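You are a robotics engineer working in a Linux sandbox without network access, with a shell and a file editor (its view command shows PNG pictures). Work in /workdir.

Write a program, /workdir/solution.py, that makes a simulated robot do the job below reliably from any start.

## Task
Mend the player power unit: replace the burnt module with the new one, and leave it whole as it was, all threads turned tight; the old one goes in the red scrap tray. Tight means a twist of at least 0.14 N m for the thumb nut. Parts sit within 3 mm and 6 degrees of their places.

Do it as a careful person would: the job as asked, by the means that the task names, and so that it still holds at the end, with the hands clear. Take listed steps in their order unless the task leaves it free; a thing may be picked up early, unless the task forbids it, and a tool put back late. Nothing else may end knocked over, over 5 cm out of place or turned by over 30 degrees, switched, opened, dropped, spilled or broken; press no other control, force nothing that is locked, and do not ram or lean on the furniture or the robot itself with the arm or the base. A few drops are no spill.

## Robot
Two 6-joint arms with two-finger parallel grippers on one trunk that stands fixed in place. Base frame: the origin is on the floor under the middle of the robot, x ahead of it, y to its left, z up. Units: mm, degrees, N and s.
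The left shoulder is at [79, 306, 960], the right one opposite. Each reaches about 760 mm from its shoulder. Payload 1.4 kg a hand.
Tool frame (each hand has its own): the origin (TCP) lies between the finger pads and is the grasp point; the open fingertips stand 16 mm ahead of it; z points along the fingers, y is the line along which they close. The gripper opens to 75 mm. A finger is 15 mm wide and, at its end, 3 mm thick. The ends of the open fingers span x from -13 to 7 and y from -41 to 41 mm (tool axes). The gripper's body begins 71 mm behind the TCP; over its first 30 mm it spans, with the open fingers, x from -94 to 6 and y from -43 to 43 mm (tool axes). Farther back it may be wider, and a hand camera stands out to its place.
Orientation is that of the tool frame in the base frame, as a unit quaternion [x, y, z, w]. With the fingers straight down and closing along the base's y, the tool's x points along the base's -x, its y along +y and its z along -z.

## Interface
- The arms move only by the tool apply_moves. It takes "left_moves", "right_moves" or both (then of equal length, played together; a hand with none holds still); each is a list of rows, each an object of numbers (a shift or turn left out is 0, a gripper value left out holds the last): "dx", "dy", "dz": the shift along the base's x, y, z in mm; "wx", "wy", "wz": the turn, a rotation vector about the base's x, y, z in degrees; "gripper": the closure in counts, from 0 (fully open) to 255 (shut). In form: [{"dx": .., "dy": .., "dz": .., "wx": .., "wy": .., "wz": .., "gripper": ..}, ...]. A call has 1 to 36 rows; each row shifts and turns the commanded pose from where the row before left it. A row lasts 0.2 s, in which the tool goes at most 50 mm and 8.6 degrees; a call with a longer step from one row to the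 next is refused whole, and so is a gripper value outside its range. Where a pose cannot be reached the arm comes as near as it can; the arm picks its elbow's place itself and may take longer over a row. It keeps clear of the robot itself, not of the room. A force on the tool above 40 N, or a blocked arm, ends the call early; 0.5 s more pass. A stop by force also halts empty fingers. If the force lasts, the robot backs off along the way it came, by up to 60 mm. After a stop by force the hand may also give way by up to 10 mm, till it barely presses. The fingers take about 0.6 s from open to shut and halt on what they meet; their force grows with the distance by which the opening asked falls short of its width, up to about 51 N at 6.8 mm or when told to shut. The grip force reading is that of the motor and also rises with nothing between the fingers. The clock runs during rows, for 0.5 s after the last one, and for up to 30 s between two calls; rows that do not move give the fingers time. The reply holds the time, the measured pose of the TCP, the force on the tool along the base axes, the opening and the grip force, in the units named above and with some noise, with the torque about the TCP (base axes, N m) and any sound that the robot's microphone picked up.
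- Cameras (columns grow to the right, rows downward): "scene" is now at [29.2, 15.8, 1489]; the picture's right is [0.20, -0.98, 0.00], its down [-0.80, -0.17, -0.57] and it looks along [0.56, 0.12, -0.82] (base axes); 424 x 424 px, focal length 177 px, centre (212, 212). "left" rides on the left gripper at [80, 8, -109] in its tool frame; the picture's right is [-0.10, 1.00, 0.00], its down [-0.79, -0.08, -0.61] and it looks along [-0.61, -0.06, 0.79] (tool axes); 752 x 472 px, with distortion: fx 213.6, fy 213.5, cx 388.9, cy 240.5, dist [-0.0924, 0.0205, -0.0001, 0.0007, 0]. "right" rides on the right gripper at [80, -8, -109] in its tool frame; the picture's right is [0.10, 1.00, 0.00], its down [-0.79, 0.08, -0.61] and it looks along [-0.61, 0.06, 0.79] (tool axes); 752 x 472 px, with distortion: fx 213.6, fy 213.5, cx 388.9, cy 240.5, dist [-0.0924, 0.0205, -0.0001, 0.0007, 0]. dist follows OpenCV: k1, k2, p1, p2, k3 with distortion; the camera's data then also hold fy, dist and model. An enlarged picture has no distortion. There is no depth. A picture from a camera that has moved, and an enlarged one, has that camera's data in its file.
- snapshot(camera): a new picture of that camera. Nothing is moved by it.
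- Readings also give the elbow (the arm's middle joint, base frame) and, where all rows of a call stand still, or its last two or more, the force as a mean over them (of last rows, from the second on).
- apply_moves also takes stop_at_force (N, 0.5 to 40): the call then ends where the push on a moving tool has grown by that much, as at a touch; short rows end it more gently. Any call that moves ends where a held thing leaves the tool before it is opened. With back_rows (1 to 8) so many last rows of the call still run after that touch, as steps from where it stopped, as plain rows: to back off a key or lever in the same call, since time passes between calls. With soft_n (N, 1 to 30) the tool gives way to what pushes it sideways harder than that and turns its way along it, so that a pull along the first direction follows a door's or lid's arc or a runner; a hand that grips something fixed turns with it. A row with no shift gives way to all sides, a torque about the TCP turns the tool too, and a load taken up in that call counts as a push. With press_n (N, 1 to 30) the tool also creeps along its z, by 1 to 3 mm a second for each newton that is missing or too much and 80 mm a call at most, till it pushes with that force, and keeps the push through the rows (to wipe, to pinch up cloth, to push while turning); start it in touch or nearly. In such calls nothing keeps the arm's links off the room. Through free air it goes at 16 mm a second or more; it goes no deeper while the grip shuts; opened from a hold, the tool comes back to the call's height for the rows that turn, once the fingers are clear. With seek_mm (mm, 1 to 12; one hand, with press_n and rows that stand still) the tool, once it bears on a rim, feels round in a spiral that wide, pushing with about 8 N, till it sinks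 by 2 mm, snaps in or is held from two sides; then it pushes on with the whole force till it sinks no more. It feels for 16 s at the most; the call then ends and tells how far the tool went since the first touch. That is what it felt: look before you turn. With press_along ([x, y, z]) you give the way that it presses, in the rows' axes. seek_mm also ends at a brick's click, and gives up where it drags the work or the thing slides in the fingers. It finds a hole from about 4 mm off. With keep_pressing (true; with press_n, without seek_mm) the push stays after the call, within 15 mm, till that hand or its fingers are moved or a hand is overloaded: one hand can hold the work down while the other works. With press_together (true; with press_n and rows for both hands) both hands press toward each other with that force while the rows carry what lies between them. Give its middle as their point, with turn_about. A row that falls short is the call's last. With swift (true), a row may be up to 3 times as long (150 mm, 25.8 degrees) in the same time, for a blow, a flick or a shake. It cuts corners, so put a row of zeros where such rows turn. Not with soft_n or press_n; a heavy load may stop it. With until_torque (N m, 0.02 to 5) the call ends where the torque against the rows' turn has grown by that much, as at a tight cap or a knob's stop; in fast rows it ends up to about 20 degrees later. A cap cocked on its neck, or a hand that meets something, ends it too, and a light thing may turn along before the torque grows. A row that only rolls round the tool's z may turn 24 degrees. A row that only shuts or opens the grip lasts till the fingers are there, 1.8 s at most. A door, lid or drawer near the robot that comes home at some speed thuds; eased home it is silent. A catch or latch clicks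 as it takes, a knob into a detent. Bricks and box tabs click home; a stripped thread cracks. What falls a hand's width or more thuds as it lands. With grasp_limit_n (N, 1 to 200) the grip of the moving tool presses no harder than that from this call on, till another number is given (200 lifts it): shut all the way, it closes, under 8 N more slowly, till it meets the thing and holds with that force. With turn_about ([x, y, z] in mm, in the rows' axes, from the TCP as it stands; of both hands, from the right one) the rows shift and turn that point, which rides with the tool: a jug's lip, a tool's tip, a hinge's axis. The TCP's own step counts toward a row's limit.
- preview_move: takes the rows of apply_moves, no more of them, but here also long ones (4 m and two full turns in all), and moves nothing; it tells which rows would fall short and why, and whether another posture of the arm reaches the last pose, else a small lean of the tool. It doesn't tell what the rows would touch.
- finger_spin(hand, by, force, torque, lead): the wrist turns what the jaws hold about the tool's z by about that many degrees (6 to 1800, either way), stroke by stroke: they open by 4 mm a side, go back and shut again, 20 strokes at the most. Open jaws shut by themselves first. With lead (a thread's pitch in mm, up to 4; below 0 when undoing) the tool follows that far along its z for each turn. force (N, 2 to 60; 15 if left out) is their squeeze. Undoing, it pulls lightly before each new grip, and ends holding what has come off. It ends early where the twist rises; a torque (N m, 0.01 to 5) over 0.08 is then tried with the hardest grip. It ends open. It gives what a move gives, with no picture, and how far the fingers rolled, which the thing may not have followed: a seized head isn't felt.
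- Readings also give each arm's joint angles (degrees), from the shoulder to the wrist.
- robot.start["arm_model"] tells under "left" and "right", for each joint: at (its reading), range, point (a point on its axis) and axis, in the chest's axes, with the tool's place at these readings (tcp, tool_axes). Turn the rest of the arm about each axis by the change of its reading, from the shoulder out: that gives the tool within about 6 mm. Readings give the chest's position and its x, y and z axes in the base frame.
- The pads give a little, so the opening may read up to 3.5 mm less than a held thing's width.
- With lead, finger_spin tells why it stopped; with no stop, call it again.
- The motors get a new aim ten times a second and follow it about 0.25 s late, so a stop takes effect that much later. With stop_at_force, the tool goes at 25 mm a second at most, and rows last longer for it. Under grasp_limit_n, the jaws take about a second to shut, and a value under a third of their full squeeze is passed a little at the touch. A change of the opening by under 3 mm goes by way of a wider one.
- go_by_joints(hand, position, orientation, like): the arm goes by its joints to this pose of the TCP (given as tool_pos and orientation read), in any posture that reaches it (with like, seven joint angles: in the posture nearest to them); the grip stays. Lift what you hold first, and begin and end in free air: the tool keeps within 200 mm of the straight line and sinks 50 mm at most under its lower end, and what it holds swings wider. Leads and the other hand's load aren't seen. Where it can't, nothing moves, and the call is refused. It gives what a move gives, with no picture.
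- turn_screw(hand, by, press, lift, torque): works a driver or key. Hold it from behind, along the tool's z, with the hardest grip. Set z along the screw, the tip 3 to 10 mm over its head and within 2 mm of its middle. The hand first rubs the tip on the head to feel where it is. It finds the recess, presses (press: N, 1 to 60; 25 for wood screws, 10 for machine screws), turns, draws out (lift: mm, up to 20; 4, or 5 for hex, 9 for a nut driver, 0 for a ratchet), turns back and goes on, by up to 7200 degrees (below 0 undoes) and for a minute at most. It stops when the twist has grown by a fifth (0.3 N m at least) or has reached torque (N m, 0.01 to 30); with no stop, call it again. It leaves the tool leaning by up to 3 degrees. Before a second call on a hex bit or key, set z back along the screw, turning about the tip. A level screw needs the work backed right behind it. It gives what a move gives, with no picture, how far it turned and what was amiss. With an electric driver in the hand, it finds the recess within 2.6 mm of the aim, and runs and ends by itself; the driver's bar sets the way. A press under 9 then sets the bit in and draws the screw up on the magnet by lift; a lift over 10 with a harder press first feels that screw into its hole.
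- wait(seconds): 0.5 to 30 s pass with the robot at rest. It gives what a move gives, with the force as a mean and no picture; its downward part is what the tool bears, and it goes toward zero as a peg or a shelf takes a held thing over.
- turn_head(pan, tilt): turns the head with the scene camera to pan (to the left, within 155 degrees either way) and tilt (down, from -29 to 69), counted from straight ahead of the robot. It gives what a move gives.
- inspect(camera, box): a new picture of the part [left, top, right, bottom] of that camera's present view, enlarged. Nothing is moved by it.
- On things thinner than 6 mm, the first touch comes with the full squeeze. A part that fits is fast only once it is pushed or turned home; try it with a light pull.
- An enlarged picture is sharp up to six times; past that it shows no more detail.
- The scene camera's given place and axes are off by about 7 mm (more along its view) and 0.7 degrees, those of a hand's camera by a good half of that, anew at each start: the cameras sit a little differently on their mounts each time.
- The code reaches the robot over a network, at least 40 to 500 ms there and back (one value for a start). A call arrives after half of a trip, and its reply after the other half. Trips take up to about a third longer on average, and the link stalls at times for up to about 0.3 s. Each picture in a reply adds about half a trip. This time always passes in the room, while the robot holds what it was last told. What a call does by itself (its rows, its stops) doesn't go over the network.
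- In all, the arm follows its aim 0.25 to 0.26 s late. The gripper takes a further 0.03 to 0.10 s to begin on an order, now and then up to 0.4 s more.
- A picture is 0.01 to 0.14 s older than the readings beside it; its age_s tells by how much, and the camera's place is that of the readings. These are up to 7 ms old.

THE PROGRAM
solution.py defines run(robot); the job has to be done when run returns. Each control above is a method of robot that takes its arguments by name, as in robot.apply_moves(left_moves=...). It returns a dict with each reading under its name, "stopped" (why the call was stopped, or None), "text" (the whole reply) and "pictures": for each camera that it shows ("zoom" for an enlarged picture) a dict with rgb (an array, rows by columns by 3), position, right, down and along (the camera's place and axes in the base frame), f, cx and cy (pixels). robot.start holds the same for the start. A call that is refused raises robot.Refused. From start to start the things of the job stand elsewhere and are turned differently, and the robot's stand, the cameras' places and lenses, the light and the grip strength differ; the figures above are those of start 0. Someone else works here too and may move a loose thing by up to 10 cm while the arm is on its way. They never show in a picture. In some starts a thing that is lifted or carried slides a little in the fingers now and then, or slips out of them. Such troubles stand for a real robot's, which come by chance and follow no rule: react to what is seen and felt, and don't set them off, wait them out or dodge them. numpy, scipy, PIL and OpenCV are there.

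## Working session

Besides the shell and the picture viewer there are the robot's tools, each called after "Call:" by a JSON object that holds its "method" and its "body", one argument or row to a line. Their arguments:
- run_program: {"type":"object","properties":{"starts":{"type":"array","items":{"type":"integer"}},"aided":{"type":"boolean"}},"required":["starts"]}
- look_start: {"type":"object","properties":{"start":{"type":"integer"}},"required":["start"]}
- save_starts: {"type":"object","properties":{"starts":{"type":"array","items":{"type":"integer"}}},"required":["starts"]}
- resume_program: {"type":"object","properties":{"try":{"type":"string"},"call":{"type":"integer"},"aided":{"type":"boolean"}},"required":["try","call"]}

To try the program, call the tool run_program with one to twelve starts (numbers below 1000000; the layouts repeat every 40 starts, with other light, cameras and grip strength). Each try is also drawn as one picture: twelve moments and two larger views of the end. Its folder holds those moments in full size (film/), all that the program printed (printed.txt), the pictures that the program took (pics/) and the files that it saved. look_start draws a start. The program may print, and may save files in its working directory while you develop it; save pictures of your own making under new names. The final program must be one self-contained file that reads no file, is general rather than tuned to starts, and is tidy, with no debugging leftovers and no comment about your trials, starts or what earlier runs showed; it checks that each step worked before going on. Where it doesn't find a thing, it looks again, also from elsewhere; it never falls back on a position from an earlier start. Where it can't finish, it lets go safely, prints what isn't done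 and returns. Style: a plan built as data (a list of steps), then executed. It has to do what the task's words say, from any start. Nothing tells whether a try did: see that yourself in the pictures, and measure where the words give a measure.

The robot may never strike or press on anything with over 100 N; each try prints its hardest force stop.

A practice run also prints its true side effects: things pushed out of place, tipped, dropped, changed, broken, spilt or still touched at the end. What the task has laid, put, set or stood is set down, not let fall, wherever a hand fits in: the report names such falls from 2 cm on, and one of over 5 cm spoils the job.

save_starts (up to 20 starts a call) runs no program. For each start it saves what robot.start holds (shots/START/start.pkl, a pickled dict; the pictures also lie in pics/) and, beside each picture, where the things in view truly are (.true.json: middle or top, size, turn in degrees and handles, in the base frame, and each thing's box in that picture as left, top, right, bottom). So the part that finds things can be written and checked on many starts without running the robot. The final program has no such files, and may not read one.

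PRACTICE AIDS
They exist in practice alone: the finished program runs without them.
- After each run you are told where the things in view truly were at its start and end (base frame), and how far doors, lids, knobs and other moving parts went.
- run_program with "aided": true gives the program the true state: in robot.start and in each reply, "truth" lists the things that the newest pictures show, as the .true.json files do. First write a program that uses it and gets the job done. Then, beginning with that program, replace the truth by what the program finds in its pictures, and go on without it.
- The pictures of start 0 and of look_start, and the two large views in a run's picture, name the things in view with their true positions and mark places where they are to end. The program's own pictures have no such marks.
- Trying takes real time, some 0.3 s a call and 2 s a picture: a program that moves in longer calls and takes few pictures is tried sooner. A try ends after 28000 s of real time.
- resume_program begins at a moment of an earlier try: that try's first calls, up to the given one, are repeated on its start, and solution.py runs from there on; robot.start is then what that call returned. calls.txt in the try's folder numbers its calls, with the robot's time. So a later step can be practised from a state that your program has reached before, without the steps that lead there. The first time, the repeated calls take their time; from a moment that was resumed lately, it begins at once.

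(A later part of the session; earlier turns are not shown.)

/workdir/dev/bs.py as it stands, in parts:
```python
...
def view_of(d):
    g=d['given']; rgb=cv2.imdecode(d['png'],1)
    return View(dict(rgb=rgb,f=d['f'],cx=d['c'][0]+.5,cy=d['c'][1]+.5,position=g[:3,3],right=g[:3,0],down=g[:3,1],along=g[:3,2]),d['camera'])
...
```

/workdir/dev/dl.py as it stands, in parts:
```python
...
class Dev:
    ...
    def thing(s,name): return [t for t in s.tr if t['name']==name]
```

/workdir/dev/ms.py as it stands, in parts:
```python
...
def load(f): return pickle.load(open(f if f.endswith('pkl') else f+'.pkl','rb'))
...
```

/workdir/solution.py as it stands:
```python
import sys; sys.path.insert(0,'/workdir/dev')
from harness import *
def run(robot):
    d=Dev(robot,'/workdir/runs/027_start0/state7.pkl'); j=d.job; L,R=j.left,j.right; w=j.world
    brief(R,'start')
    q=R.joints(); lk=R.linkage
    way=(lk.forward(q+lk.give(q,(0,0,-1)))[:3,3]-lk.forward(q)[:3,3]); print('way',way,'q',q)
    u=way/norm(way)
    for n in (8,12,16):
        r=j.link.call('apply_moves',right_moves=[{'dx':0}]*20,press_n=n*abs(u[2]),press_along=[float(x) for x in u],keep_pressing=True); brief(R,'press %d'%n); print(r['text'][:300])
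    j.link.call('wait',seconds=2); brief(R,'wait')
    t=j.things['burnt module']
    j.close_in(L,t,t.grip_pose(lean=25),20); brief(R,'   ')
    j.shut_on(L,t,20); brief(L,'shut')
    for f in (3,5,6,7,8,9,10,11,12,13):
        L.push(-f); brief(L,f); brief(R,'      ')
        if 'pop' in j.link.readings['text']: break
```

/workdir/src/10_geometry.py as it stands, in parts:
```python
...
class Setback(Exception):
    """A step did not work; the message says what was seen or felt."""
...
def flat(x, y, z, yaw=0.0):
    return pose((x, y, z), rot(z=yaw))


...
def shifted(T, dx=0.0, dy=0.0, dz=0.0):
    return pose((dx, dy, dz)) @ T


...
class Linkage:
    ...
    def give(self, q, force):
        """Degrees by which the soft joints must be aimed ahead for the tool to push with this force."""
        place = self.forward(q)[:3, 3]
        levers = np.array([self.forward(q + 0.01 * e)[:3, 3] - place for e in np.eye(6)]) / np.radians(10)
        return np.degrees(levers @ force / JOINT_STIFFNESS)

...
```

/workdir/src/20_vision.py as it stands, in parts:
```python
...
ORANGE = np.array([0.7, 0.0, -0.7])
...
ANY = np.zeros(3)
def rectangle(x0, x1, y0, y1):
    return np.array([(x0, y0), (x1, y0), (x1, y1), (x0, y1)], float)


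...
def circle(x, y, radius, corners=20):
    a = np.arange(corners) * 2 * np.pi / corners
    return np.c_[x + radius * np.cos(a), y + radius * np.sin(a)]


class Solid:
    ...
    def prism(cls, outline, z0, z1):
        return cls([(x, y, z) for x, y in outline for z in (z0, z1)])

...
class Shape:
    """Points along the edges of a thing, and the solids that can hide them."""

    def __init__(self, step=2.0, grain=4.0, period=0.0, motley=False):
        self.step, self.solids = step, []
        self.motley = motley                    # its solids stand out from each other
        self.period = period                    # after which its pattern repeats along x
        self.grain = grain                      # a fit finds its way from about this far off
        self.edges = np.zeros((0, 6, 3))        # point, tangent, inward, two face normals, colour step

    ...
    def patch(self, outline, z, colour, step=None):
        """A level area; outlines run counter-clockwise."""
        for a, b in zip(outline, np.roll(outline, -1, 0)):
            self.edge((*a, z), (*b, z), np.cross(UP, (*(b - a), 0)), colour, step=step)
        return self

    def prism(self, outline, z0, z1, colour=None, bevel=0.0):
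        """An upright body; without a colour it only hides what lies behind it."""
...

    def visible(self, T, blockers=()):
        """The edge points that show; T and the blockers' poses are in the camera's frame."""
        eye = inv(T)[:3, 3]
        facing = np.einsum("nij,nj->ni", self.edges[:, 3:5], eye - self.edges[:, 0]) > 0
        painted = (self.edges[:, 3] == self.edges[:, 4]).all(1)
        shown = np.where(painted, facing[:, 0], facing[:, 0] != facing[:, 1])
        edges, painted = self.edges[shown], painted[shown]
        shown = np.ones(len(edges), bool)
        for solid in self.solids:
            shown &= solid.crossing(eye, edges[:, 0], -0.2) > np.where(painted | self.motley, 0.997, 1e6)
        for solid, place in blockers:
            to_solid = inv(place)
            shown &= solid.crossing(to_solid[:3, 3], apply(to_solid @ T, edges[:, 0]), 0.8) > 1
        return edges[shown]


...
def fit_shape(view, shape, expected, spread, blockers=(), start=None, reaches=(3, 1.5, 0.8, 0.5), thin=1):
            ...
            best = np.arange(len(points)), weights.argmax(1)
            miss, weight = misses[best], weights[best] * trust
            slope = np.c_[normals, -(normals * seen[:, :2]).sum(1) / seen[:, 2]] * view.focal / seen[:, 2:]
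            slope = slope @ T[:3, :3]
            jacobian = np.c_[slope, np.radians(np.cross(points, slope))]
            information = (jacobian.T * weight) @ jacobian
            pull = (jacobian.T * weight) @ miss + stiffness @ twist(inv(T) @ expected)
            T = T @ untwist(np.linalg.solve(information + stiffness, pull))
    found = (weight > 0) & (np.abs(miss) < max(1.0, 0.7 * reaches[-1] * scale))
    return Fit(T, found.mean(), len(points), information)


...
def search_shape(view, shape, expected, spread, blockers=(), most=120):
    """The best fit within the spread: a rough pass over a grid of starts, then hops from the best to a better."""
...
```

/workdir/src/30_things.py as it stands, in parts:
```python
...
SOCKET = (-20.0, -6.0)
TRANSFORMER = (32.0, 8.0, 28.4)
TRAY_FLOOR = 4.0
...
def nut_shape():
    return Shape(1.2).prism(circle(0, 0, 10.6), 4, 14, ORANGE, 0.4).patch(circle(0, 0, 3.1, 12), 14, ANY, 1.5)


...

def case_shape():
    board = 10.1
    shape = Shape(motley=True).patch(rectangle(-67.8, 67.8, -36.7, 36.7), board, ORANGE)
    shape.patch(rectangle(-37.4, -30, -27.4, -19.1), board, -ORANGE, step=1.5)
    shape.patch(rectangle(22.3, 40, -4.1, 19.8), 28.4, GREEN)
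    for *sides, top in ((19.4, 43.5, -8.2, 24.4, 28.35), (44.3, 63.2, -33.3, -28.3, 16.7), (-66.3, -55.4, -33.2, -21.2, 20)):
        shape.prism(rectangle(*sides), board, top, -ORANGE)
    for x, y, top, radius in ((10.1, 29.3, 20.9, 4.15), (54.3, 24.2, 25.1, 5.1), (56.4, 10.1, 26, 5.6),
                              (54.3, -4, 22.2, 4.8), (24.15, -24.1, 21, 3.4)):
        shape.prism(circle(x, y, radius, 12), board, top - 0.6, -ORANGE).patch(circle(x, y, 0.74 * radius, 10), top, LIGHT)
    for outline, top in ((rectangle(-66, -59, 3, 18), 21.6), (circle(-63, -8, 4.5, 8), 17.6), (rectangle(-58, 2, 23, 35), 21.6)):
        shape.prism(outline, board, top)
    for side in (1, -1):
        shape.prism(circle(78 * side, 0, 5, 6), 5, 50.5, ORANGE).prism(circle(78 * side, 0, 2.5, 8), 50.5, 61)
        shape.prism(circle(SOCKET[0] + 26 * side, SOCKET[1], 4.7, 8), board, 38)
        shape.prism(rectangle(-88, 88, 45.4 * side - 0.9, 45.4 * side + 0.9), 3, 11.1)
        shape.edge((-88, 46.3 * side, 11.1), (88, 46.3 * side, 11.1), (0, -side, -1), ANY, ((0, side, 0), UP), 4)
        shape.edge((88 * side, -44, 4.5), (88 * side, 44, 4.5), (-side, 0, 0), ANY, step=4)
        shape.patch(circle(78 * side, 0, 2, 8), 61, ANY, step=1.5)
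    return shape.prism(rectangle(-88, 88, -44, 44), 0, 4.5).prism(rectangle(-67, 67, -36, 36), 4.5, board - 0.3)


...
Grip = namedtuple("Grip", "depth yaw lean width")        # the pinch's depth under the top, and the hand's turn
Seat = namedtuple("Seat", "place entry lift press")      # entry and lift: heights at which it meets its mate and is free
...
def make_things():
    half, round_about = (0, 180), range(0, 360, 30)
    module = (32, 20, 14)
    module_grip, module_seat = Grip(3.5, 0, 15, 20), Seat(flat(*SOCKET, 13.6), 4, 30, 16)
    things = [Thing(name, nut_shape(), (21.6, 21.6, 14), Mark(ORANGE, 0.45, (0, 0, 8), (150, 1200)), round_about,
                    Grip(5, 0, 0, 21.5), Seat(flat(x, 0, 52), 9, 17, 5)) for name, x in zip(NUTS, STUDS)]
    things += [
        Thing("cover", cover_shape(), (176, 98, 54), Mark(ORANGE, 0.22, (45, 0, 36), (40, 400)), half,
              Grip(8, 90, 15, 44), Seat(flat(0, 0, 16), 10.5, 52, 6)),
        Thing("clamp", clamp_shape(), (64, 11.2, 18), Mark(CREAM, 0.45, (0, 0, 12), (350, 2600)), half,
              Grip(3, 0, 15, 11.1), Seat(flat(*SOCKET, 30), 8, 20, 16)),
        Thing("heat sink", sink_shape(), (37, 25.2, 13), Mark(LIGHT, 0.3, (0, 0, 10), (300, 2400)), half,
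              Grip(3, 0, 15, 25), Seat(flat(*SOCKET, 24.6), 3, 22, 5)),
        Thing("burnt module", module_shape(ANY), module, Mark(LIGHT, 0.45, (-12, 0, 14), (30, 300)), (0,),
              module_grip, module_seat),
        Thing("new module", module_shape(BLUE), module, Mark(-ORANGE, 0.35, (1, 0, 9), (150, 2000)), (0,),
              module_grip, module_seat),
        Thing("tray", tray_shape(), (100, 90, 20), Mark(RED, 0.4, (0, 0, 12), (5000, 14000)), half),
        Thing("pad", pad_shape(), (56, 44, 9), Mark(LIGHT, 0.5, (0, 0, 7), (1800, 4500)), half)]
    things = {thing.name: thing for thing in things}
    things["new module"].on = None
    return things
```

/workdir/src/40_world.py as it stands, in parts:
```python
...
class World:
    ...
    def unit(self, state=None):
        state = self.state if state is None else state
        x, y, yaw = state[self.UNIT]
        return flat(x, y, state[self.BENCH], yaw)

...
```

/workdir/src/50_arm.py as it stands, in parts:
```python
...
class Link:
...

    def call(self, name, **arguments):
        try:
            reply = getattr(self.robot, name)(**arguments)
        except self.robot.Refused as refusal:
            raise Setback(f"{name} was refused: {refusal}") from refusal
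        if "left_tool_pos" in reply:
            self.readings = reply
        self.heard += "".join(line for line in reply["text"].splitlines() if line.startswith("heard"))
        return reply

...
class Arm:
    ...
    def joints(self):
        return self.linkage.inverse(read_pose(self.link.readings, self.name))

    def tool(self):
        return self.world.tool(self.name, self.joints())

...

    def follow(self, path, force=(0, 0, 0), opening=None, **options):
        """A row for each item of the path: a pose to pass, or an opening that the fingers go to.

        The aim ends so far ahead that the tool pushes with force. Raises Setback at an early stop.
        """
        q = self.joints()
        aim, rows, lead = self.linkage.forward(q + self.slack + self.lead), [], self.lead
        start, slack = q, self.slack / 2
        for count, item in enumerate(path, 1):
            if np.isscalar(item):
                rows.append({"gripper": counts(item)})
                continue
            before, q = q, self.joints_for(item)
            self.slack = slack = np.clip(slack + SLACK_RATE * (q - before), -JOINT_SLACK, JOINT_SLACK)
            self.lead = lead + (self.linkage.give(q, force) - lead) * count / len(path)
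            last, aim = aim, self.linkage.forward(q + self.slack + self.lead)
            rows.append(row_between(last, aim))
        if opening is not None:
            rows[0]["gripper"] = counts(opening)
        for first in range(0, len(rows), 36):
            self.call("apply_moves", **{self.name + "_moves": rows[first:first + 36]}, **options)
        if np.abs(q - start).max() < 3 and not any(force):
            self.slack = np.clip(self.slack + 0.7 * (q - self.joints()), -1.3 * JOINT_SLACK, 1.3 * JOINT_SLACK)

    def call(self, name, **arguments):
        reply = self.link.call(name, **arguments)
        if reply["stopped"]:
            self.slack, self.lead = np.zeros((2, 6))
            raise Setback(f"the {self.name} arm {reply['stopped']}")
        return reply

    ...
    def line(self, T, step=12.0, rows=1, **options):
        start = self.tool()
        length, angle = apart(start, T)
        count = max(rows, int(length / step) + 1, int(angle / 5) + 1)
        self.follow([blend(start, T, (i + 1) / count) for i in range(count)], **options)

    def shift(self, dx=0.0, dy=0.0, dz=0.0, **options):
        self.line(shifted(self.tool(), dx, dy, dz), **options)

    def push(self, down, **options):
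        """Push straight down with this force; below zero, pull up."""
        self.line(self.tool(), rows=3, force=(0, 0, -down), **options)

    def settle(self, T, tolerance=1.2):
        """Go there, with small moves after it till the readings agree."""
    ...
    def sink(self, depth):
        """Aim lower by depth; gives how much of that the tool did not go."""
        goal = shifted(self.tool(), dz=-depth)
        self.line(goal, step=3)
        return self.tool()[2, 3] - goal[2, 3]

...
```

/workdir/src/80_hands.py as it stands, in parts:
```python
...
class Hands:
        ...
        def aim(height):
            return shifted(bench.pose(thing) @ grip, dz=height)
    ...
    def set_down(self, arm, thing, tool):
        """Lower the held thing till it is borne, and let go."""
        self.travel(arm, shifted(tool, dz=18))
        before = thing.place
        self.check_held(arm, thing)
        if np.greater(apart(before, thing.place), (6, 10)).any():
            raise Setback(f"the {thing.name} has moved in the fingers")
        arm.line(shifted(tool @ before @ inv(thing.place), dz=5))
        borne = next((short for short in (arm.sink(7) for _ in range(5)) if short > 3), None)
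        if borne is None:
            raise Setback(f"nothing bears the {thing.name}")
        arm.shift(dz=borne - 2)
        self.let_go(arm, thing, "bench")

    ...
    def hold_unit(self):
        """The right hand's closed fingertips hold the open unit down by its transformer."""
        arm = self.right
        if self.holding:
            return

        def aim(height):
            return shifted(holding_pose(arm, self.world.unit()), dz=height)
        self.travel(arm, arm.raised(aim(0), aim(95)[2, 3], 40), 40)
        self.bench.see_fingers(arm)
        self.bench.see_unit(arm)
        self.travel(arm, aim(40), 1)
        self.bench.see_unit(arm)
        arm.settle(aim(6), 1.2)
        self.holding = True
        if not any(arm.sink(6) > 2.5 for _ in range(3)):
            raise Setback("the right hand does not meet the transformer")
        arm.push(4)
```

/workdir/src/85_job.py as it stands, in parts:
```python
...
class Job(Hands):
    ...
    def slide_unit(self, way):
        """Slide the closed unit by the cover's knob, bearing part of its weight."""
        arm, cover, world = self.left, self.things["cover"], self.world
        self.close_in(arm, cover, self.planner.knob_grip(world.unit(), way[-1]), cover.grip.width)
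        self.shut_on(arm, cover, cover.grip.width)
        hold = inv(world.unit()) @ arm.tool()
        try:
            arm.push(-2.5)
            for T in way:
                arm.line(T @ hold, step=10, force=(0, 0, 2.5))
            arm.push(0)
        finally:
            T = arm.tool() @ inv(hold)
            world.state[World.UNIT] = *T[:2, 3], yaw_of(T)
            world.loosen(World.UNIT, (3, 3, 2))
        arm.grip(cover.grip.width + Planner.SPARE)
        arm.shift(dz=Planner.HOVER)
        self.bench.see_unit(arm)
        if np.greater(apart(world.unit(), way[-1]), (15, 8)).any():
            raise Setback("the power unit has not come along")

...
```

View /workdir/v.png

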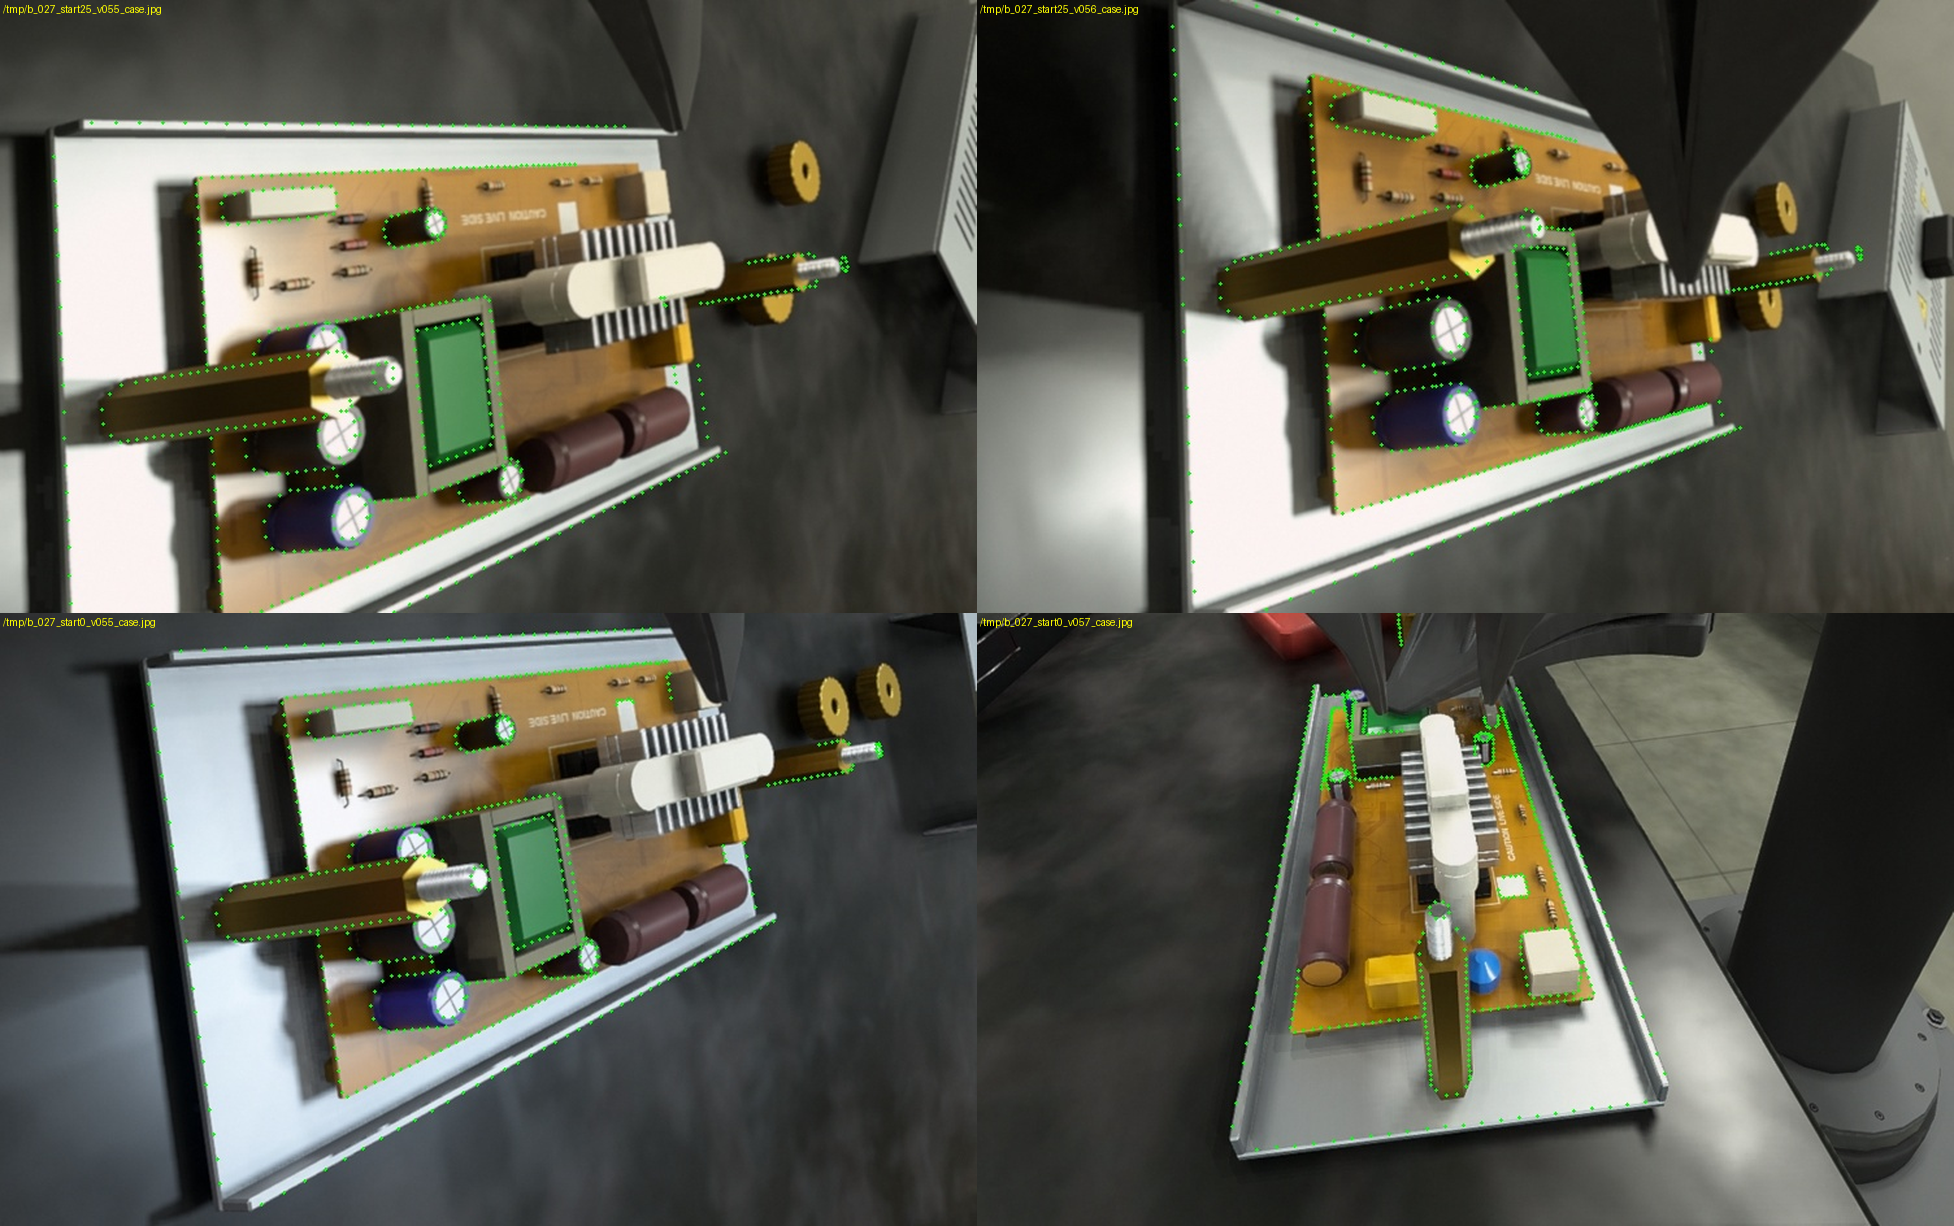

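```bash
cd /workdir; python3 - <<'E'
s=open('src/20_vision.py').read()
s=s.replace(", period=0.0, motley=False):",", period=0.0):").replace("        self.motley = motley                    # its solids stand out from each other\n","").replace("painted | self.motley","painted")
open('src/20_vision.py','w').write(s)
s=open('src/30_things.py').read()
s=s.replace("Shape(motley=True)","Shape()")
s=s.replace('''        shape.prism(rectangle(*sides), board, top, -ORANGE)''','''        shape.prism(rectangle(*sides), board, top)''').replace("board, top - 0.6, -ORANGE)","board, top - 0.6)")
open('src/30_things.py','w').write(s)
E
cat > dev/t28.py <<'E'
from bs import *
src=open('/workdir/src/30_things.py').read(); a=src.index('def case_shape'); b=src.index('Mark = ')
files=sorted(glob.glob('/workdir/runs/02[78]_*/v*_case.pkl')); D=[load(f) for f in files]; V=[view_of(d) for d in D]
sp=np.diag([4,4,4,1.5,1.5,1.5])**2
def test(*reps):
    t=src[a:b]
    for x,y in reps: assert x in t,x; t=t.replace(x,y)
    g=dict(globals()); exec(t,g); sh=g['case_shape']()
    sc=[search_shape(v,sh,d['fit'][0],sp*.3,d['blockers']).score for v,d in zip(V,D)]
    print([y for x,y in reps],np.round(sc,2),np.mean(sc).round(3))
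test()
for z in (2.5,3,3.6): test(("-44, 4.5), (88 * side, 44, 4.5)","-44, %s), (88 * side, 44, %s)"%(z,z)),("44, 44), 0, 4.5)","44, 44), 0, %s)"%(z-.1)))
test(("shape.patch(circle(78 * side, 0, 2, 8), 61, ANY, step=1.5)","pass"))
test(("0, 2, 8), 61,","0, 2, 8), 60.3,"),("50.5, 61)","50.5, 60.2)"))
E
cd dev; python3 t28.py
```

```text
[] [0.87 0.78 0.88 0.9  0.91 0.87 0.92 0.84 0.74 0.75 0.57 0.6  0.86 0.82] 0.809
['-44, 2.5), (88 * side, 44, 2.5)', '44, 44), 0, 2.4)'] [0.81 0.82 0.89 0.93 0.91 0.91 0.93 0.9  0.66 0.78 0.53 0.61 0.9  0.86] 0.819
['-44, 3), (88 * side, 44, 3)', '44, 44), 0, 2.9)'] [0.85 0.83 0.87 0.91 0.88 0.92 0.93 0.89 0.69 0.77 0.54 0.61 0.9  0.86] 0.818
['-44, 3.6), (88 * side, 44, 3.6)', '44, 44), 0, 3.5)'] [0.81 0.8  0.88 0.83 0.9  0.81 0.84 0.83 0.72 0.81 0.58 0.6  0.87 0.83] 0.794
['pass'] [0.88 0.77 0.86 0.92 0.92 0.88 0.93 0.85 0.75 0.73 0.58 0.62 0.88 0.82] 0.813
['0, 2, 8), 60.3,', '50.5, 60.2)'] [0.86 0.79 0.88 0.9  0.9  0.86 0.92 0.83 0.73 0.73 0.55 0.6  0.87 0.8 ] 0.802
```

```bash
cd /workdir; python3 - <<'E'
s=open('src/20_vision.py').read()
s=s.replace("    found = (weight > 0) & (np.abs(miss) < max(1.0, 0.7 * reaches[-1] * scale))","    tolerance = max(0.7 * reaches[-1], 0.0035 * np.ptp(points, axis=0).max())\n    found = (weight > 0) & (np.abs(miss) < max(1.0, tolerance * scale))")
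open('src/20_vision.py','w').write(s)
s=open('src/30_things.py').read()
s=s.replace("-44, 4.5), (88 * side, 44, 4.5)","-44, 3), (88 * side, 44, 3)").replace("44, 44), 0, 4.5).prism(rectangle(-67, 67, -36, 36), 4.5,","44, 44), 0, 2.9).prism(rectangle(-67, 67, -36, 36), 2.9,")
s=s.replace("        shape.patch(circle(78 * side, 0, 2, 8), 61, ANY, step=1.5)\n","")
open('src/30_things.py','w').write(s)
E
cd dev; python3 bs.py _case; python3 bs.py start4; sed -n 1,100p ../runs/027_start0/log.txt | cut -c1-150 | sed -n 26,93p
```

```text
027_start0/v055_case.pkl old 0.75 best 0.92 [-6.6  4.1 -9.4 -0.2 -1.1  0.7] [] [32.8 23.5  2.7  1.7  0.8  0.4] 2.8s
027_start0/v056_case.pkl old 0.77 best 0.94 [-4.4 -0.8  4.3 -0.4 -0.5 -0. ] [] [30.8 21.4  2.7  1.8  1.   0.5] 2.8s
027_start0/v057_case.pkl old 0.90 best 0.95 [ 6.  -1.4  0.5 -0.3 -0.6 -0.5] [] [21.6 14.4  4.1  2.5  0.8  0.4] 2.8s
027_start25/v055_case.pkl old 0.62 best 0.81 [  1.9  14.4 -14.2   1.3  -3.2   2.1] [('0.64', 2), ('0.63', 2)] [32.2 22.6  2.6  1.7  0.8  0.4] 3.0s
027_start25/v056_case.pkl old 0.62 best 0.89 [-3.1  2.3  5.4 -1.1 -0.9  0.2] [('0.81', 1), ('0.77', 2), ('0.67', 1), ('0.81', 2), ('0.77', 2)] [29.8 20.8  2.7  1.8  0.9  0.5] 2.9s
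027_start25/v057_case.pkl old 0.58 best 0.84 [-3.9  2.4  5.1 -0.9 -1.1  0.1] [('0.65', 2)] [29.8 20.8  2.7  1.8  0.9  0.5] 2.9s
027_start4/v004_cover.pkl old 0.62 best 0.95 [-4.7  2.6  1.7 -0.3  2.6 -6.1] [] [23.7 20.7  4.1  3.9  0.6  0.4] 1.4s
===== 2 ('unscrew', 'left nut')  36.2 #23
 40.3 #24 l travel<close_in U [-75.8  -2.   94.6] F [0.3, 0.3, -0.9] op 35.4  
 40.3 #25 v011_cover l sc 0.98 n 333 d [-2.5 -1.1  0.1] [-0.2  0.2  0.2] 0.2s
 42.3 #26 l settle<close_in U [-76.7   1.8  73.2] F [-0.8, 0.1, -1.2] op 35.4  
 43.4 #27 l settle<close_in U [-78.    0.9  72.5] F [-0.1, -0.7, 0.1] op 35.4  
 43.4 #28 v012_cover l sc 0.92 n 265 d [-0.4  0.6  0.1] [ 0.  -0.   0.1] 0.0s
 45.1 #29 l settle<close_in U [-78.5  -2.3  59.1] F [-0.3, 0.0, 0.1] op 35.4  
 46.2 #30 l settle<close_in U [-77.2   1.2  62.2] F [1.0, 0.3, -0.4] op 35.4  
 47.3 #31 l settle<close_in U [-78.6  -1.   59.5] F [0.2, -0.7, -0.7] op 35.4  
 47.3 #32 v013_cover l sc 0.79 n 244 d [-0.1  0.2 -0.1] [0. 0. 0.] 0.1s
 47.3 #33 v014_leftnut l sc 1.00 n 66 d [-0.5  0.3  0.9] [-0.2 -0.1 -0. ] 0.1s
 49.7 #34 l settle<turn_nut U [-78.   -2.   60.5] F [-0.4, 0.0, -0.1] op 35.4  
 50.7 #35 l settle<turn_nut U [-78.5  -0.1  61.9] F [-0.1, 0.6, -0.2] op 35.4  
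 56.3 #36 l turn_nut<unscrew U [-78.6   1.8  62.7] F [2.8, -0.8, -0.1] op 31.8  
 57.6 #37 l settle<turn_nut U [-77.4  -1.9  62. ] F [0.3, 1.0, 0.6] op 31.8  
 58.6 #38 l settle<turn_nut U [-78.4  -0.4  63.3] F [0.4, 0.0, 0.5] op 31.8  
 64.4 #39 l turn_nut<unscrew U [-77.7   0.3  61.2] F [1.8, -0.2, 0.3] op 31.3  
 65.6 #40 l settle<turn_nut U [-78.1   0.1  63.6] F [0.6, 1.0, 0.3] op 31.3  
 71.1 #41 l turn_nut<unscrew U [-80.2   1.   63.6] F [1.9, 1.3, 0.6] op 31.5  
 71.1 #42 v015_cover l sc 0.80 n 220 d [ 1.7 -0.3  0. ] [ 0.  -0.   0.1] 0.2s
 71.1 #43 v016_leftnut l sc 0.97 n 66 d [-0.3  0.2  0.6] [-0.1 -0.  -0. ] 0.1s
 73.5 #44 l settle<turn_nut U [-77.6  -0.4  63.5] F [0.9, 0.9, 0.5] op 31.5  
 79.0 #45 l turn_nut<unscrew U [-78.8   0.3  63.3] F [1.3, -0.5, 0.2] op 31.2  
 80.2 #46 l settle<turn_nut U [-78.6  -0.9  63. ] F [0.8, 0.3, -0.1] op 31.2  
 85.4 #47 l turn_nut<unscrew U [-78.1   0.7  64. ] F [-1.0, 0.6, 0.1] op 31.8  
 86.7 #48 l settle<turn_nut U [-77.7  -1.4  64.1] F [0.1, 0.2, 0.1] op 31.8  
 87.7 #49 l settle<turn_nut U [-78.1  -0.6  64.1] F [-0.9, -0.6, 0.0] op 31.8  
 92.9 #50 l turn_nut<unscrew U [-78.6   2.2  66. ] F [2.2, 0.9, -0.2] op 31.2  
 92.9 #51 v017_cover l sc 0.84 n 217 d [ 0.3 -0.5  0.1] [0.  0.1 0.4] 0.2s
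 92.9 #52 v018_leftnut l sc 0.98 n 66 d [-0.5  0.1  0.1] [ 0.1 -0.  -0. ] 0.1s
 95.3 #53 l settle<turn_nut U [-78.7  -0.1  63.9] F [1.5, 0.2, 0.6] op 31.2  
101.0 #54 l turn_nut<unscrew U [-79.7  -0.3  64.6] F [-1.0, 0.6, 0.4] op 31.8  
102.1 #55 l settle<turn_nut U [-78.3  -1.   64.4] F [0.1, -0.1, -1.0] op 31.8  
107.6 #56 l turn_nut<unscrew U [-79.1   1.4  66.7] F [0.7, 0.5, 0.1] op 31.4  
108.9 #57 l settle<turn_nut U [-79.6   0.1  65.4] F [-1.4, 0.8, 0.5] op 31.4  
114.1 #58 l turn_nut<unscrew U [-79.2   1.   65.9] F [0.5, 0.6, -0.8] op 31.5  
114.1 #59 v019_cover l sc 0.85 n 234 d [-1.2 -0.5 -0.2] [-0.   0.   0.4] 0.1s
114.1 #60 v020_leftnut l sc 0.98 n 66 d [ 0.2 -0.   0.7] [-0.2  0.2 -0. ] 0.1s
116.6 #61 l settle<turn_nut U [-78.7  -0.8  66.3] F [1.2, 0.1, 0.1] op 31.5  
122.1 #62 l turn_nut<unscrew U [-78.6   1.3  67.9] F [-0.5, 0.1, 0.4] op 30.9  
123.3 #63 l settle<turn_nut U [-79.1  -0.3  67. ] F [0.7, -0.4, 0.1] op 30.9  
128.8 #64 l turn_nut<unscrew U [-79.5   0.5  66.3] F [-1.0, 0.1, 0.3] op 31.7  
128.8 #65 v021_cover l sc 0.84 n 244 d [ 0.7 -0.6 -0. ] [0.  0.  0.2] 0.2s
128.8 #66 v022_leftnut l sc 1.00 n 66 d [-0.3  0.4 -0.5] [ 0.  -0.1 -0.1] 0.1s
131.3 #67 l settle<turn_nut U [-78.9  -1.   67.1] F [0.6, -0.5, 0.2] op 31.7  
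136.7 #68 l turn_nut<unscrew U [-79.1   0.5  67.5] F [0.9, -0.6, 0.1] op 31.2  
136.7 #69 v023_cover l sc 0.88 n 241 d [ 0.2 -0.5 -0. ] [ 0.  -0.   0.3] 0.1s
136.7 #70 v024_leftnut l sc 0.98 n 66 d [-0.3  0.1 -0.7] [ 0.  0. -0.] 0.1s
139.3 #71 l settle<turn_nut U [-78.6  -1.7  67.1] F [0.2, -0.1, -0.2] op 31.2  
140.3 #72 l settle<turn_nut U [-78.2  -1.5  66.9] F [-2.4, -0.1, -0.1] op 31.2  
141.3 #73 l settle<turn_nut U [-78.9   1.   68.6] F [0.1, -0.8, 0.6] op 31.2  
146.7 #74 l turn_nut<unscrew U [-78.2   2.5  66.7] F [1.1, 0.5, -0.1] op 31.6  
146.7 #75 v025_cover l sc 0.88 n 237 d [-0.1  0.1  0.2] [0.  0.1 0.1] 0.2s
146.7 #76 v026_leftnut l sc 1.00 n 66 d [-0.2  0.4 -0.2] [-0.2  0.1 -0.1] 0.1s
149.2 #77 l settle<unscrew U [-79.8   0.2  67.7] F [1.8, -0.4, -0.5] op 31.6  
150.4 #78 l grip<shut_on U [-79.2  -0.3  68. ] F [-0.8, 0.2, -0.3] op 21.1  
151.8 #79 l push<draw_off U [-78.5   1.6  71.7] F [1.5, 0.0, -0.9] op 21.1  
153.2 #80 l draw_off<unscrew U [-79.7  -3.2  85.4] F [-0.1, -0.4, -0.3] op 21.1  
153.2 #81 v027_leftnut l sc 0.95 n 43 d [-0.9 -0.7 -0.2] [ 2.  -0.5  0.1] 0.0s
157.1 #82 l travel<set_down U [-153.2  -10.2   30.8] F [0.6, 0.5, 0.1] op 21.1  
157.1 #83 v028_leftnut l sc 1.00 n 42 d [-0.7  0.1  0.6] [-1.   0.4  0.3] 0.0s
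158.9 #84 l set_down<lay_down U [-151.4  -16.1   12. ] F [-0.1, 0.1, 0.4] op 21.1  
160.3 #85 l sink<set_down U [-151.8  -16.2   11. ] F [0.7, -0.2, 3.6] op 21.1  
161.4 #86 l shift<set_down U [-152.5  -15.3   11.7] F [-0.3, -0.1, 0.0] op 21.1  
162.6 #87 l grip<let_go U [-151.6  -15.    12.1] F [0.2, -0.7, 0.0] op 35.7  
164.3 #88 l shift<let_go U [-150.9  -17.5   44.1] F [0.0, 0.9, -0.9] op 35.7  
164.3 #89 v029_leftnut l sc 0.98 n 66 d [-2.  -0.4  2. ] [-0.2  0.1  0.3] 0.8s
===== 3 ('unscrew', 'right nut') 164.3 #89
```

```bash
cd /workdir; sed -n 157,177p runs/027_start0/log.txt | cut -c1-150; grep -h "nut l" runs/027_start*/log.txt runs/024*/log.txt | cut -c1-90 | awk '{print $3,$6,$10,$11,$12,$13}' | tr '\n' ';' | cut -c1-3000; grep -h -A12 "finger_spin" runs/*/solution.py | grep "finger_spin" | cut -c1-200; cat dev/ex.py | head -5
```

```text
===== 4 ('take_off', 'cover') 291.5 #152
296.7 #153 l travel<close_in U [ 0.6 -0.4 96.4] F [-1.9, 0.1, 0.0] op 58.1  
296.7 #154 v049_cover l sc 0.97 n 582 d [-1.4  0.7 -2. ] [ 0.1  0.1 -0.1] 0.4s
299.0 #155 l settle<close_in U [-0.7  0.3 73.6] F [0.3, -0.9, 0.1] op 58.1  
299.0 #156 v050_cover l sc 0.97 n 524 d [-0.5  0.3 -0.3] [0.1 0.  0.1] 0.0s
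300.9 #157 l settle<close_in U [ 0.1  0.6 61.4] F [0.6, 0.4, 0.0] op 58.1  
302.6 #158 l grip<shut_on U [ 0.2  0.4 61.3] F [0.6, -1.1, 2.2] op 43.7  
304.0 #159 l push<draw_off U [ 0.6  0.8 61.4] F [0.0, -0.3, -1.7] op 43.7  
305.4 #160 l push<draw_off U [ 0.6  1.6 62.9] F [0.0, -1.2, -2.4] op 43.7  
306.8 #161 l push<draw_off U [ 0.6  2.  65.2] F [-0.4, 0.5, -2.2] op 43.7  
309.4 #162 l draw_off<free U [ -0.3  -4.6 106.5] F [0.6, 0.6, -2.3] op 43.7  
309.4 #163 v051_cover l sc 0.96 n 511 d [0.1 0.3 0.3] [ 0.1  0.  -0. ] 0.2s
315.0 #164 l travel<set_down U [-332.7    5.2   63.4] F [-2.2, -2.0, -0.8] op 43.7  
315.0 #165 v052_cover l sc 0.96 n 511 d [ 0.1  0.1 -0.6] [-0.1 -0.1 -0.1] 0.3s
317.0 #166 l set_down<lay_down U [-332.9    9.5   50.1] F [0.6, 0.3, -1.7] op 43.7  
318.4 #167 l sink<set_down U [-332.9   10.1   46.9] F [-1.9, -0.8, 2.3] op 43.7  
319.5 #168 l shift<set_down U [-332.9   10.    47.8] F [1.8, 2.4, -0.5] op 43.7  
320.8 #169 l grip<let_go U [-332.7   10.2   47.4] F [1.1, 0.2, 0.2] op 57.5  
322.4 #170 l shift<let_go U [-334.8   13.4   84.2] F [-0.4, -0.5, -1.4] op 57.5  
322.4 #171 v053_cover l sc 0.96 n 593 d [-0.2 -1.4 -0.2] [-0.2 -0.1  0.1] 2.1s
===== 5 ('take_off', 'clamp') 322.4 #171
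v014_leftnut 1.00 [-0.5 0.3 0.9] [-0.2;v016_leftnut 0.97 [-0.3 0.2 0.6] [-0.1;v018_leftnut 0.98 [-0.5 0.1 0.1] [;v020_leftnut 0.98 [ 0.2 -0. 0.7];v022_leftnut 1.00 [-0.3 0.4 -0.5] [;v024_leftnut 0.98 [-0.3 0.1 -0.7] [;v026_leftnut 1.00 [-0.2 0.4 -0.2] [-0.2;v027_leftnut 0.95 [-0.9 -0.7 -0.2] [;v028_leftnut 1.00 [-0.7 0.1 0.6] [-1.;v029_leftnut 0.98 [-2. -0.4 2. ];v033_rightnut 0.98 [-0.8 0.4 0.9] [-0.2;v035_rightnut 1.00 [-0.6 0.6 0.4] [-0.1;v037_rightnut 1.00 [-0.5 0.4 0.3] [-0.2;v039_rightnut 1.00 [-0.3 0.3 0.2] [-0.1;v041_rightnut 1.00 [-0.1 0.2 0.3] [-0.1;v043_rightnut 1.00 [-0.2 0.6 -0.6] [-0.3;v045_rightnut 1.00 [ 0.5 1.3 -0.3];v046_rightnut 1.00 [-1.2 -0.4 -0.6] [;v047_rightnut 1.00 [-0.2 0.8 -0.2] [-0.5;v048_rightnut 0.97 [-1.4 1.2 1. ];v014_leftnut 1.00 [-0.6 0.3 0.9] [;v016_leftnut 1.00 [-0.4 0.1 0.3] [-0.1;v018_leftnut 0.98 [-0.5 -0. -0.1] [-0.;v020_leftnut 1.00 [-0.2 0.1 0.4] [-0.1;v022_leftnut 0.97 [-0.2 -0.1 0. ];v024_leftnut 0.98 [-0.1 0.3 -0.7] [;v026_leftnut 1.00 [ 0.1 0.3 -0.1];v027_leftnut 1.00 [ 0.6 -0.1 -0.3];v028_leftnut 1.00 [ 0. 0.7 -0.6];v029_leftnut 1.00 [-1.1 1.2 1.6] [0.2;v033_rightnut 1.00 [-0.7 0.3 0.7] [-0.2;v035_rightnut 0.98 [-0.6 0.2 0.5] [-0.3;v037_rightnut 0.98 [-0.5 0.3 0.3] [-0.2;v039_rightnut 1.00 [-0.4 -0.2 0.4] [-0.2;v041_rightnut 1.00 [-0.4 0. -0.3] [-0.1;v043_rightnut 0.97 [ 0.1 0.2 -0.1];v045_rightnut 0.98 [-0.3 0. -0.6] [-0.1;v046_rightnut 1.00 [-0.1 -0.3 -0.4] [;v047_rightnut 0.98 [-0.2 0.8 -0.4] [-0.5;v048_rightnut 0.98 [-0.5 1.6 1.9] [-0.1;v014_leftnut 1.00 [-0.4 0.5 0.8] [-0.;v016_leftnut 1.00 [0.1 0.2 0.6] [-0.2;v018_leftnut 0.97 [-0.4 0.4 -0.4] [-0.1;v020_leftnut 0.98 [-0.3 0.2 0.2] [-0.1;v022_leftnut 1.00 [-0.5 0.3 -0.1] [;v024_leftnut 0.98 [-0.4 0.3 -0.3] [-0.2;v026_leftnut 0.98 [-0.2 -0.1 -0.3] [;v027_leftnut 0.95 [ 0.6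 -0.3 0.2];v028_leftnut 1.00 [-0.2 -0.4 0.4] [;v029_leftnut 0.98 [-0.9 0.7 1.5] [-0.2;v033_rightnut 0.95 [-0.8 0.3 0.5] [-0.1;v035_rightnut 1.00 [-0.6 -0. 0.7] [-0.;v037_rightnut 0.98 [-0.5 -0. 0.1] [-0.;v039_rightnut 1.00 [-0.6 0. -0. ];v041_rightnut 0.98 [-0.2 0.4 -0.2] [-0.1;v043_rightnut 0.98 [-0.3 0.8 -0.2] [-0.1;v045_rightnut 0.95 [-0.2 0.6 -0.3] [-0.1;v046_rightnut 0.98 [ 0.5 -0. -0.1];v016_leftnut 0.92 [-0. 0.2 0.3] [-0.1;v018_leftnut 0.67 [-0.1 -0.1 -0.3] [-0.1;v016_leftnut 0.92 [-0.3 0.3 -0.3] [;v018_leftnut 0.76 [0. 0.2 0.3] [-0.;v020_leftnut 0.71 [-0.2 0.1 -0.5] [;v022_leftnut 0.72 [ 0.1 -0. 0.4];v024_leftnut 0.69 [-0.1 -0.2 -0.1] [0.2;v026_leftnut 0.72 [-0.1 0. -0.5] [-0.;v028_leftnut 0.69 [-0.1 0.3 -0. ];v029_leftnut 0.63 [-0. 0.3 -0.2] [-0.6;v016_leftnut 0.92 [-0.1 0.5 -0.1] [-0.2;v018_leftnut 0.69 [ 0.2 0.4 -0.;v020_leftnut 0.71 [ 0. 0.2 -0.1];v022_leftnut 0.71 [-0.1 -0.1 -0.2] [-0.1;v024_leftnut 0.69 [-0.2 0.1 -0.4] [-0.;v026_leftnut 0.69 [ 0. 0.3 -0.1];v028_leftnut 0.72 [ 0.1 0.2 -0.3];v029_leftnut 0.63 [-0.9 -0.7 -0.3] [;v016_leftnut 0.92 [ 0.1 0.2 -0.1];v018_leftnut 0.74 [ 0.1 -0. -0.2];v020_leftnut 0.66 [ 0. -0. -0.1];
        r=d.upd(robot.finger_spin(hand=h,by=-360,force=30,lead=-1.5)); d.where(); d.fix(f'e{i}'); d.tell('nut','case')
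        r=d.upd(robot.finger_spin(hand=h,by=-1080,force=20,lead=-.7)); d.where(); print(time.time()-t0); d.fix(f'e{i}'); d.tell('nut','case')
"""exploration on the new core"""
from core import *
Z6=np.zeros(6); I4=np.eye(4)
STACK=[Solid.prism(rectangle(-39,-1,-19,7),10,38),Solid.prism(rectangle(-52,12,-12,0),30,42),Solid.prism(rectangle(-34,-6,-12,0),30,48)]
class Ex:
```

```bash
cd /workdir; python3 - <<'E'
def sub(f,*pairs):
    s=open(f).read()
    for a,b in pairs:
        assert s.count(a)==1,(f,a,s.count(a)); s=s.replace(a,b)
    open(f,'w').write(s)
sub('src/50_arm.py',
('''    def follow(self, path, force=(0, 0, 0), opening=None, **options):
        """A row for each item of the path: a pose to pass, or an opening that the fingers go to.

        The aim ends so far ahead that the tool pushes with force. Raises Setback at an early stop.
        """
        q = self.joints()
''','''    def follow(self, path, down=None, opening=None, **options):
        """A row for each item of the path: a pose to pass, or an opening that the fingers go to.

        With down the tool is in touch, and the aim ends so far ahead that it pushes down with that force.
        """
        q = self.joints()
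'''),
("self.linkage.give(q, force) - lead","self.linkage.give(q, -UP * (down or 0)) - lead"),
('''        if np.abs(q - start).max() < 3 and not any(force):
''','''        if down is not None:
            self.lead = self.lead + q - self.joints()
        elif np.abs(q - start).max() < 3:
'''),
('''    def call(self, name, **arguments):
        reply = self.link.call(name, **arguments)
''','''    def call(self, name, **arguments):
        """A call that moves this arm; an early stop is a setback."""
        reply = self.link.call(name, **arguments)
'''),
("self.line(self.tool(), rows=3, force=(0, 0, -down), **options)","self.line(self.tool(), rows=3, down=down, **options)"),
('''        """Aim lower by depth; gives how much of that the tool did not go."""
        goal = shifted(self.tool(), dz=-depth)
        self.line(goal, step=3)
''','''        """Aim lower by depth; gives how far the tool is then kept above its aim."""
        goal = shifted(self.world.tool(self.name, self.joints() + self.lead), dz=-depth)
        self.line(goal, step=4, down=0)
'''))
sub('src/30_things.py',
("circle(0, 0, 10.6)","circle(0, 0, 10.8)"),
("TRANSFORMER = (32.0, 8.0, 28.4)","TRANSFORMER = (29.0, 8.0, 28.4)"),
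("Grip(3.5, 0, 15, 20), Seat(flat(*SOCKET, 13.6), 4, 30, 16)","Grip(1.2, 0, 15, 20), Seat(flat(*SOCKET, 13.6), 4, 30, 16)"),
("Grip(3, 0, 15, 11.1)","Grip(1.5, 0, 15, 11.1)"))
sub('src/80_hands.py',
('''        borne = next((short for short in (arm.sink(7) for _ in range(5)) if short > 3), None)
        if borne is None:
            raise Setback(f"nothing bears the {thing.name}")
        arm.shift(dz=borne - 2)
''','''        if not any(arm.sink(7) > 3 for _ in range(5)):
            raise Setback(f"nothing bears the {thing.name}")
        arm.push(0.5)
'''),
('''        arm.settle(aim(6), 1.2)
        self.holding = True
        if not any(arm.sink(6) > 2.5 for _ in range(3)):
            raise Setback("the right hand does not meet the transformer")
        arm.push(4)
''','''        arm.settle(aim(8), 2)
        self.holding = True
        arm.sink(14)
        for force in (2, 5):
            arm.push(force)
            if np.greater(np.abs((inv(self.world.unit()) @ (arm.tool() - aim(2.5)))[:3, 3]), (10, 13, 4)).any():
                raise Setback("the right hand does not bear on the transformer")
'''))
sub('src/85_job.py',
("arm.line(T @ hold, step=10, force=(0, 0, 2.5))","arm.line(T @ hold, step=10, down=-2.5)\n                arm.lead = arm.linkage.give(arm.joints(), 2.5 * UP)"))
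E
grep -n "force=" src/*.py; sed -n 12,26p runs/027_start0/log.txt | cut -c1-150
```

```text
===== 1 ('draw_near',)  16.1 #10
 21.8 #11 l travel<close_in U [-3.  -1.6 93.2] F [0.8, 0.4, 0.1] op 58.1  
 21.8 #12 v008_cover l sc 0.98 n 521 d [-0.2  0.7 -0.6] [-0.  -0.3 -0. ] 0.4s
 23.7 #13 l settle<close_in U [ 1.2 -0.2 72.9] F [-0.2, -0.4, 0.5] op 58.1  
 23.7 #14 v009_cover l sc 0.73 n 481 d [ 1.3 -0.3  0.2] [ 0.3 -0.  -0.1] 0.0s
 25.5 #15 l settle<close_in U [-0.3 -0.5 61.8] F [0.4, 0.4, -0.2] op 58.1  
 27.2 #16 l grip<shut_on U [-0.8 -0.6 60.8] F [-0.9, 0.7, 0.9] op 43.4  
 28.6 #17 l push<slide_unit U [-1.1 -0.4 61.4] F [-0.1, -0.1, -2.2] op 43.4  
 30.4 #18 l slide_unit<draw_near U [ 13.6 -22.9  63.8] F [3.7, 2.5, -1.4] op 43.4  
 32.2 #19 l slide_unit<draw_near U [ 48.1 -42.6  60.9] F [2.9, 2.6, -2.6] op 43.4  
 33.6 #20 l push<slide_unit U [ 48.1 -43.3  60.3] F [2.5, 1.4, 1.0] op 43.4  
 34.8 #21 l grip<slide_unit U [ 5.6 -4.4 60.1] F [1.5, 0.6, 0.5] op 57.9  
 36.2 #22 l shift<slide_unit U [  8.1 -13.8  85.8] F [-1.1, 0.3, -0.6] op 57.3  
 36.2 #23 v010_cover l sc 0.96 n 483 d [-2.   0.8 -0.8] [-0.1  0.   0.2] 0.4s
===== 2 ('unscrew', 'left nut')  36.2 #23
```

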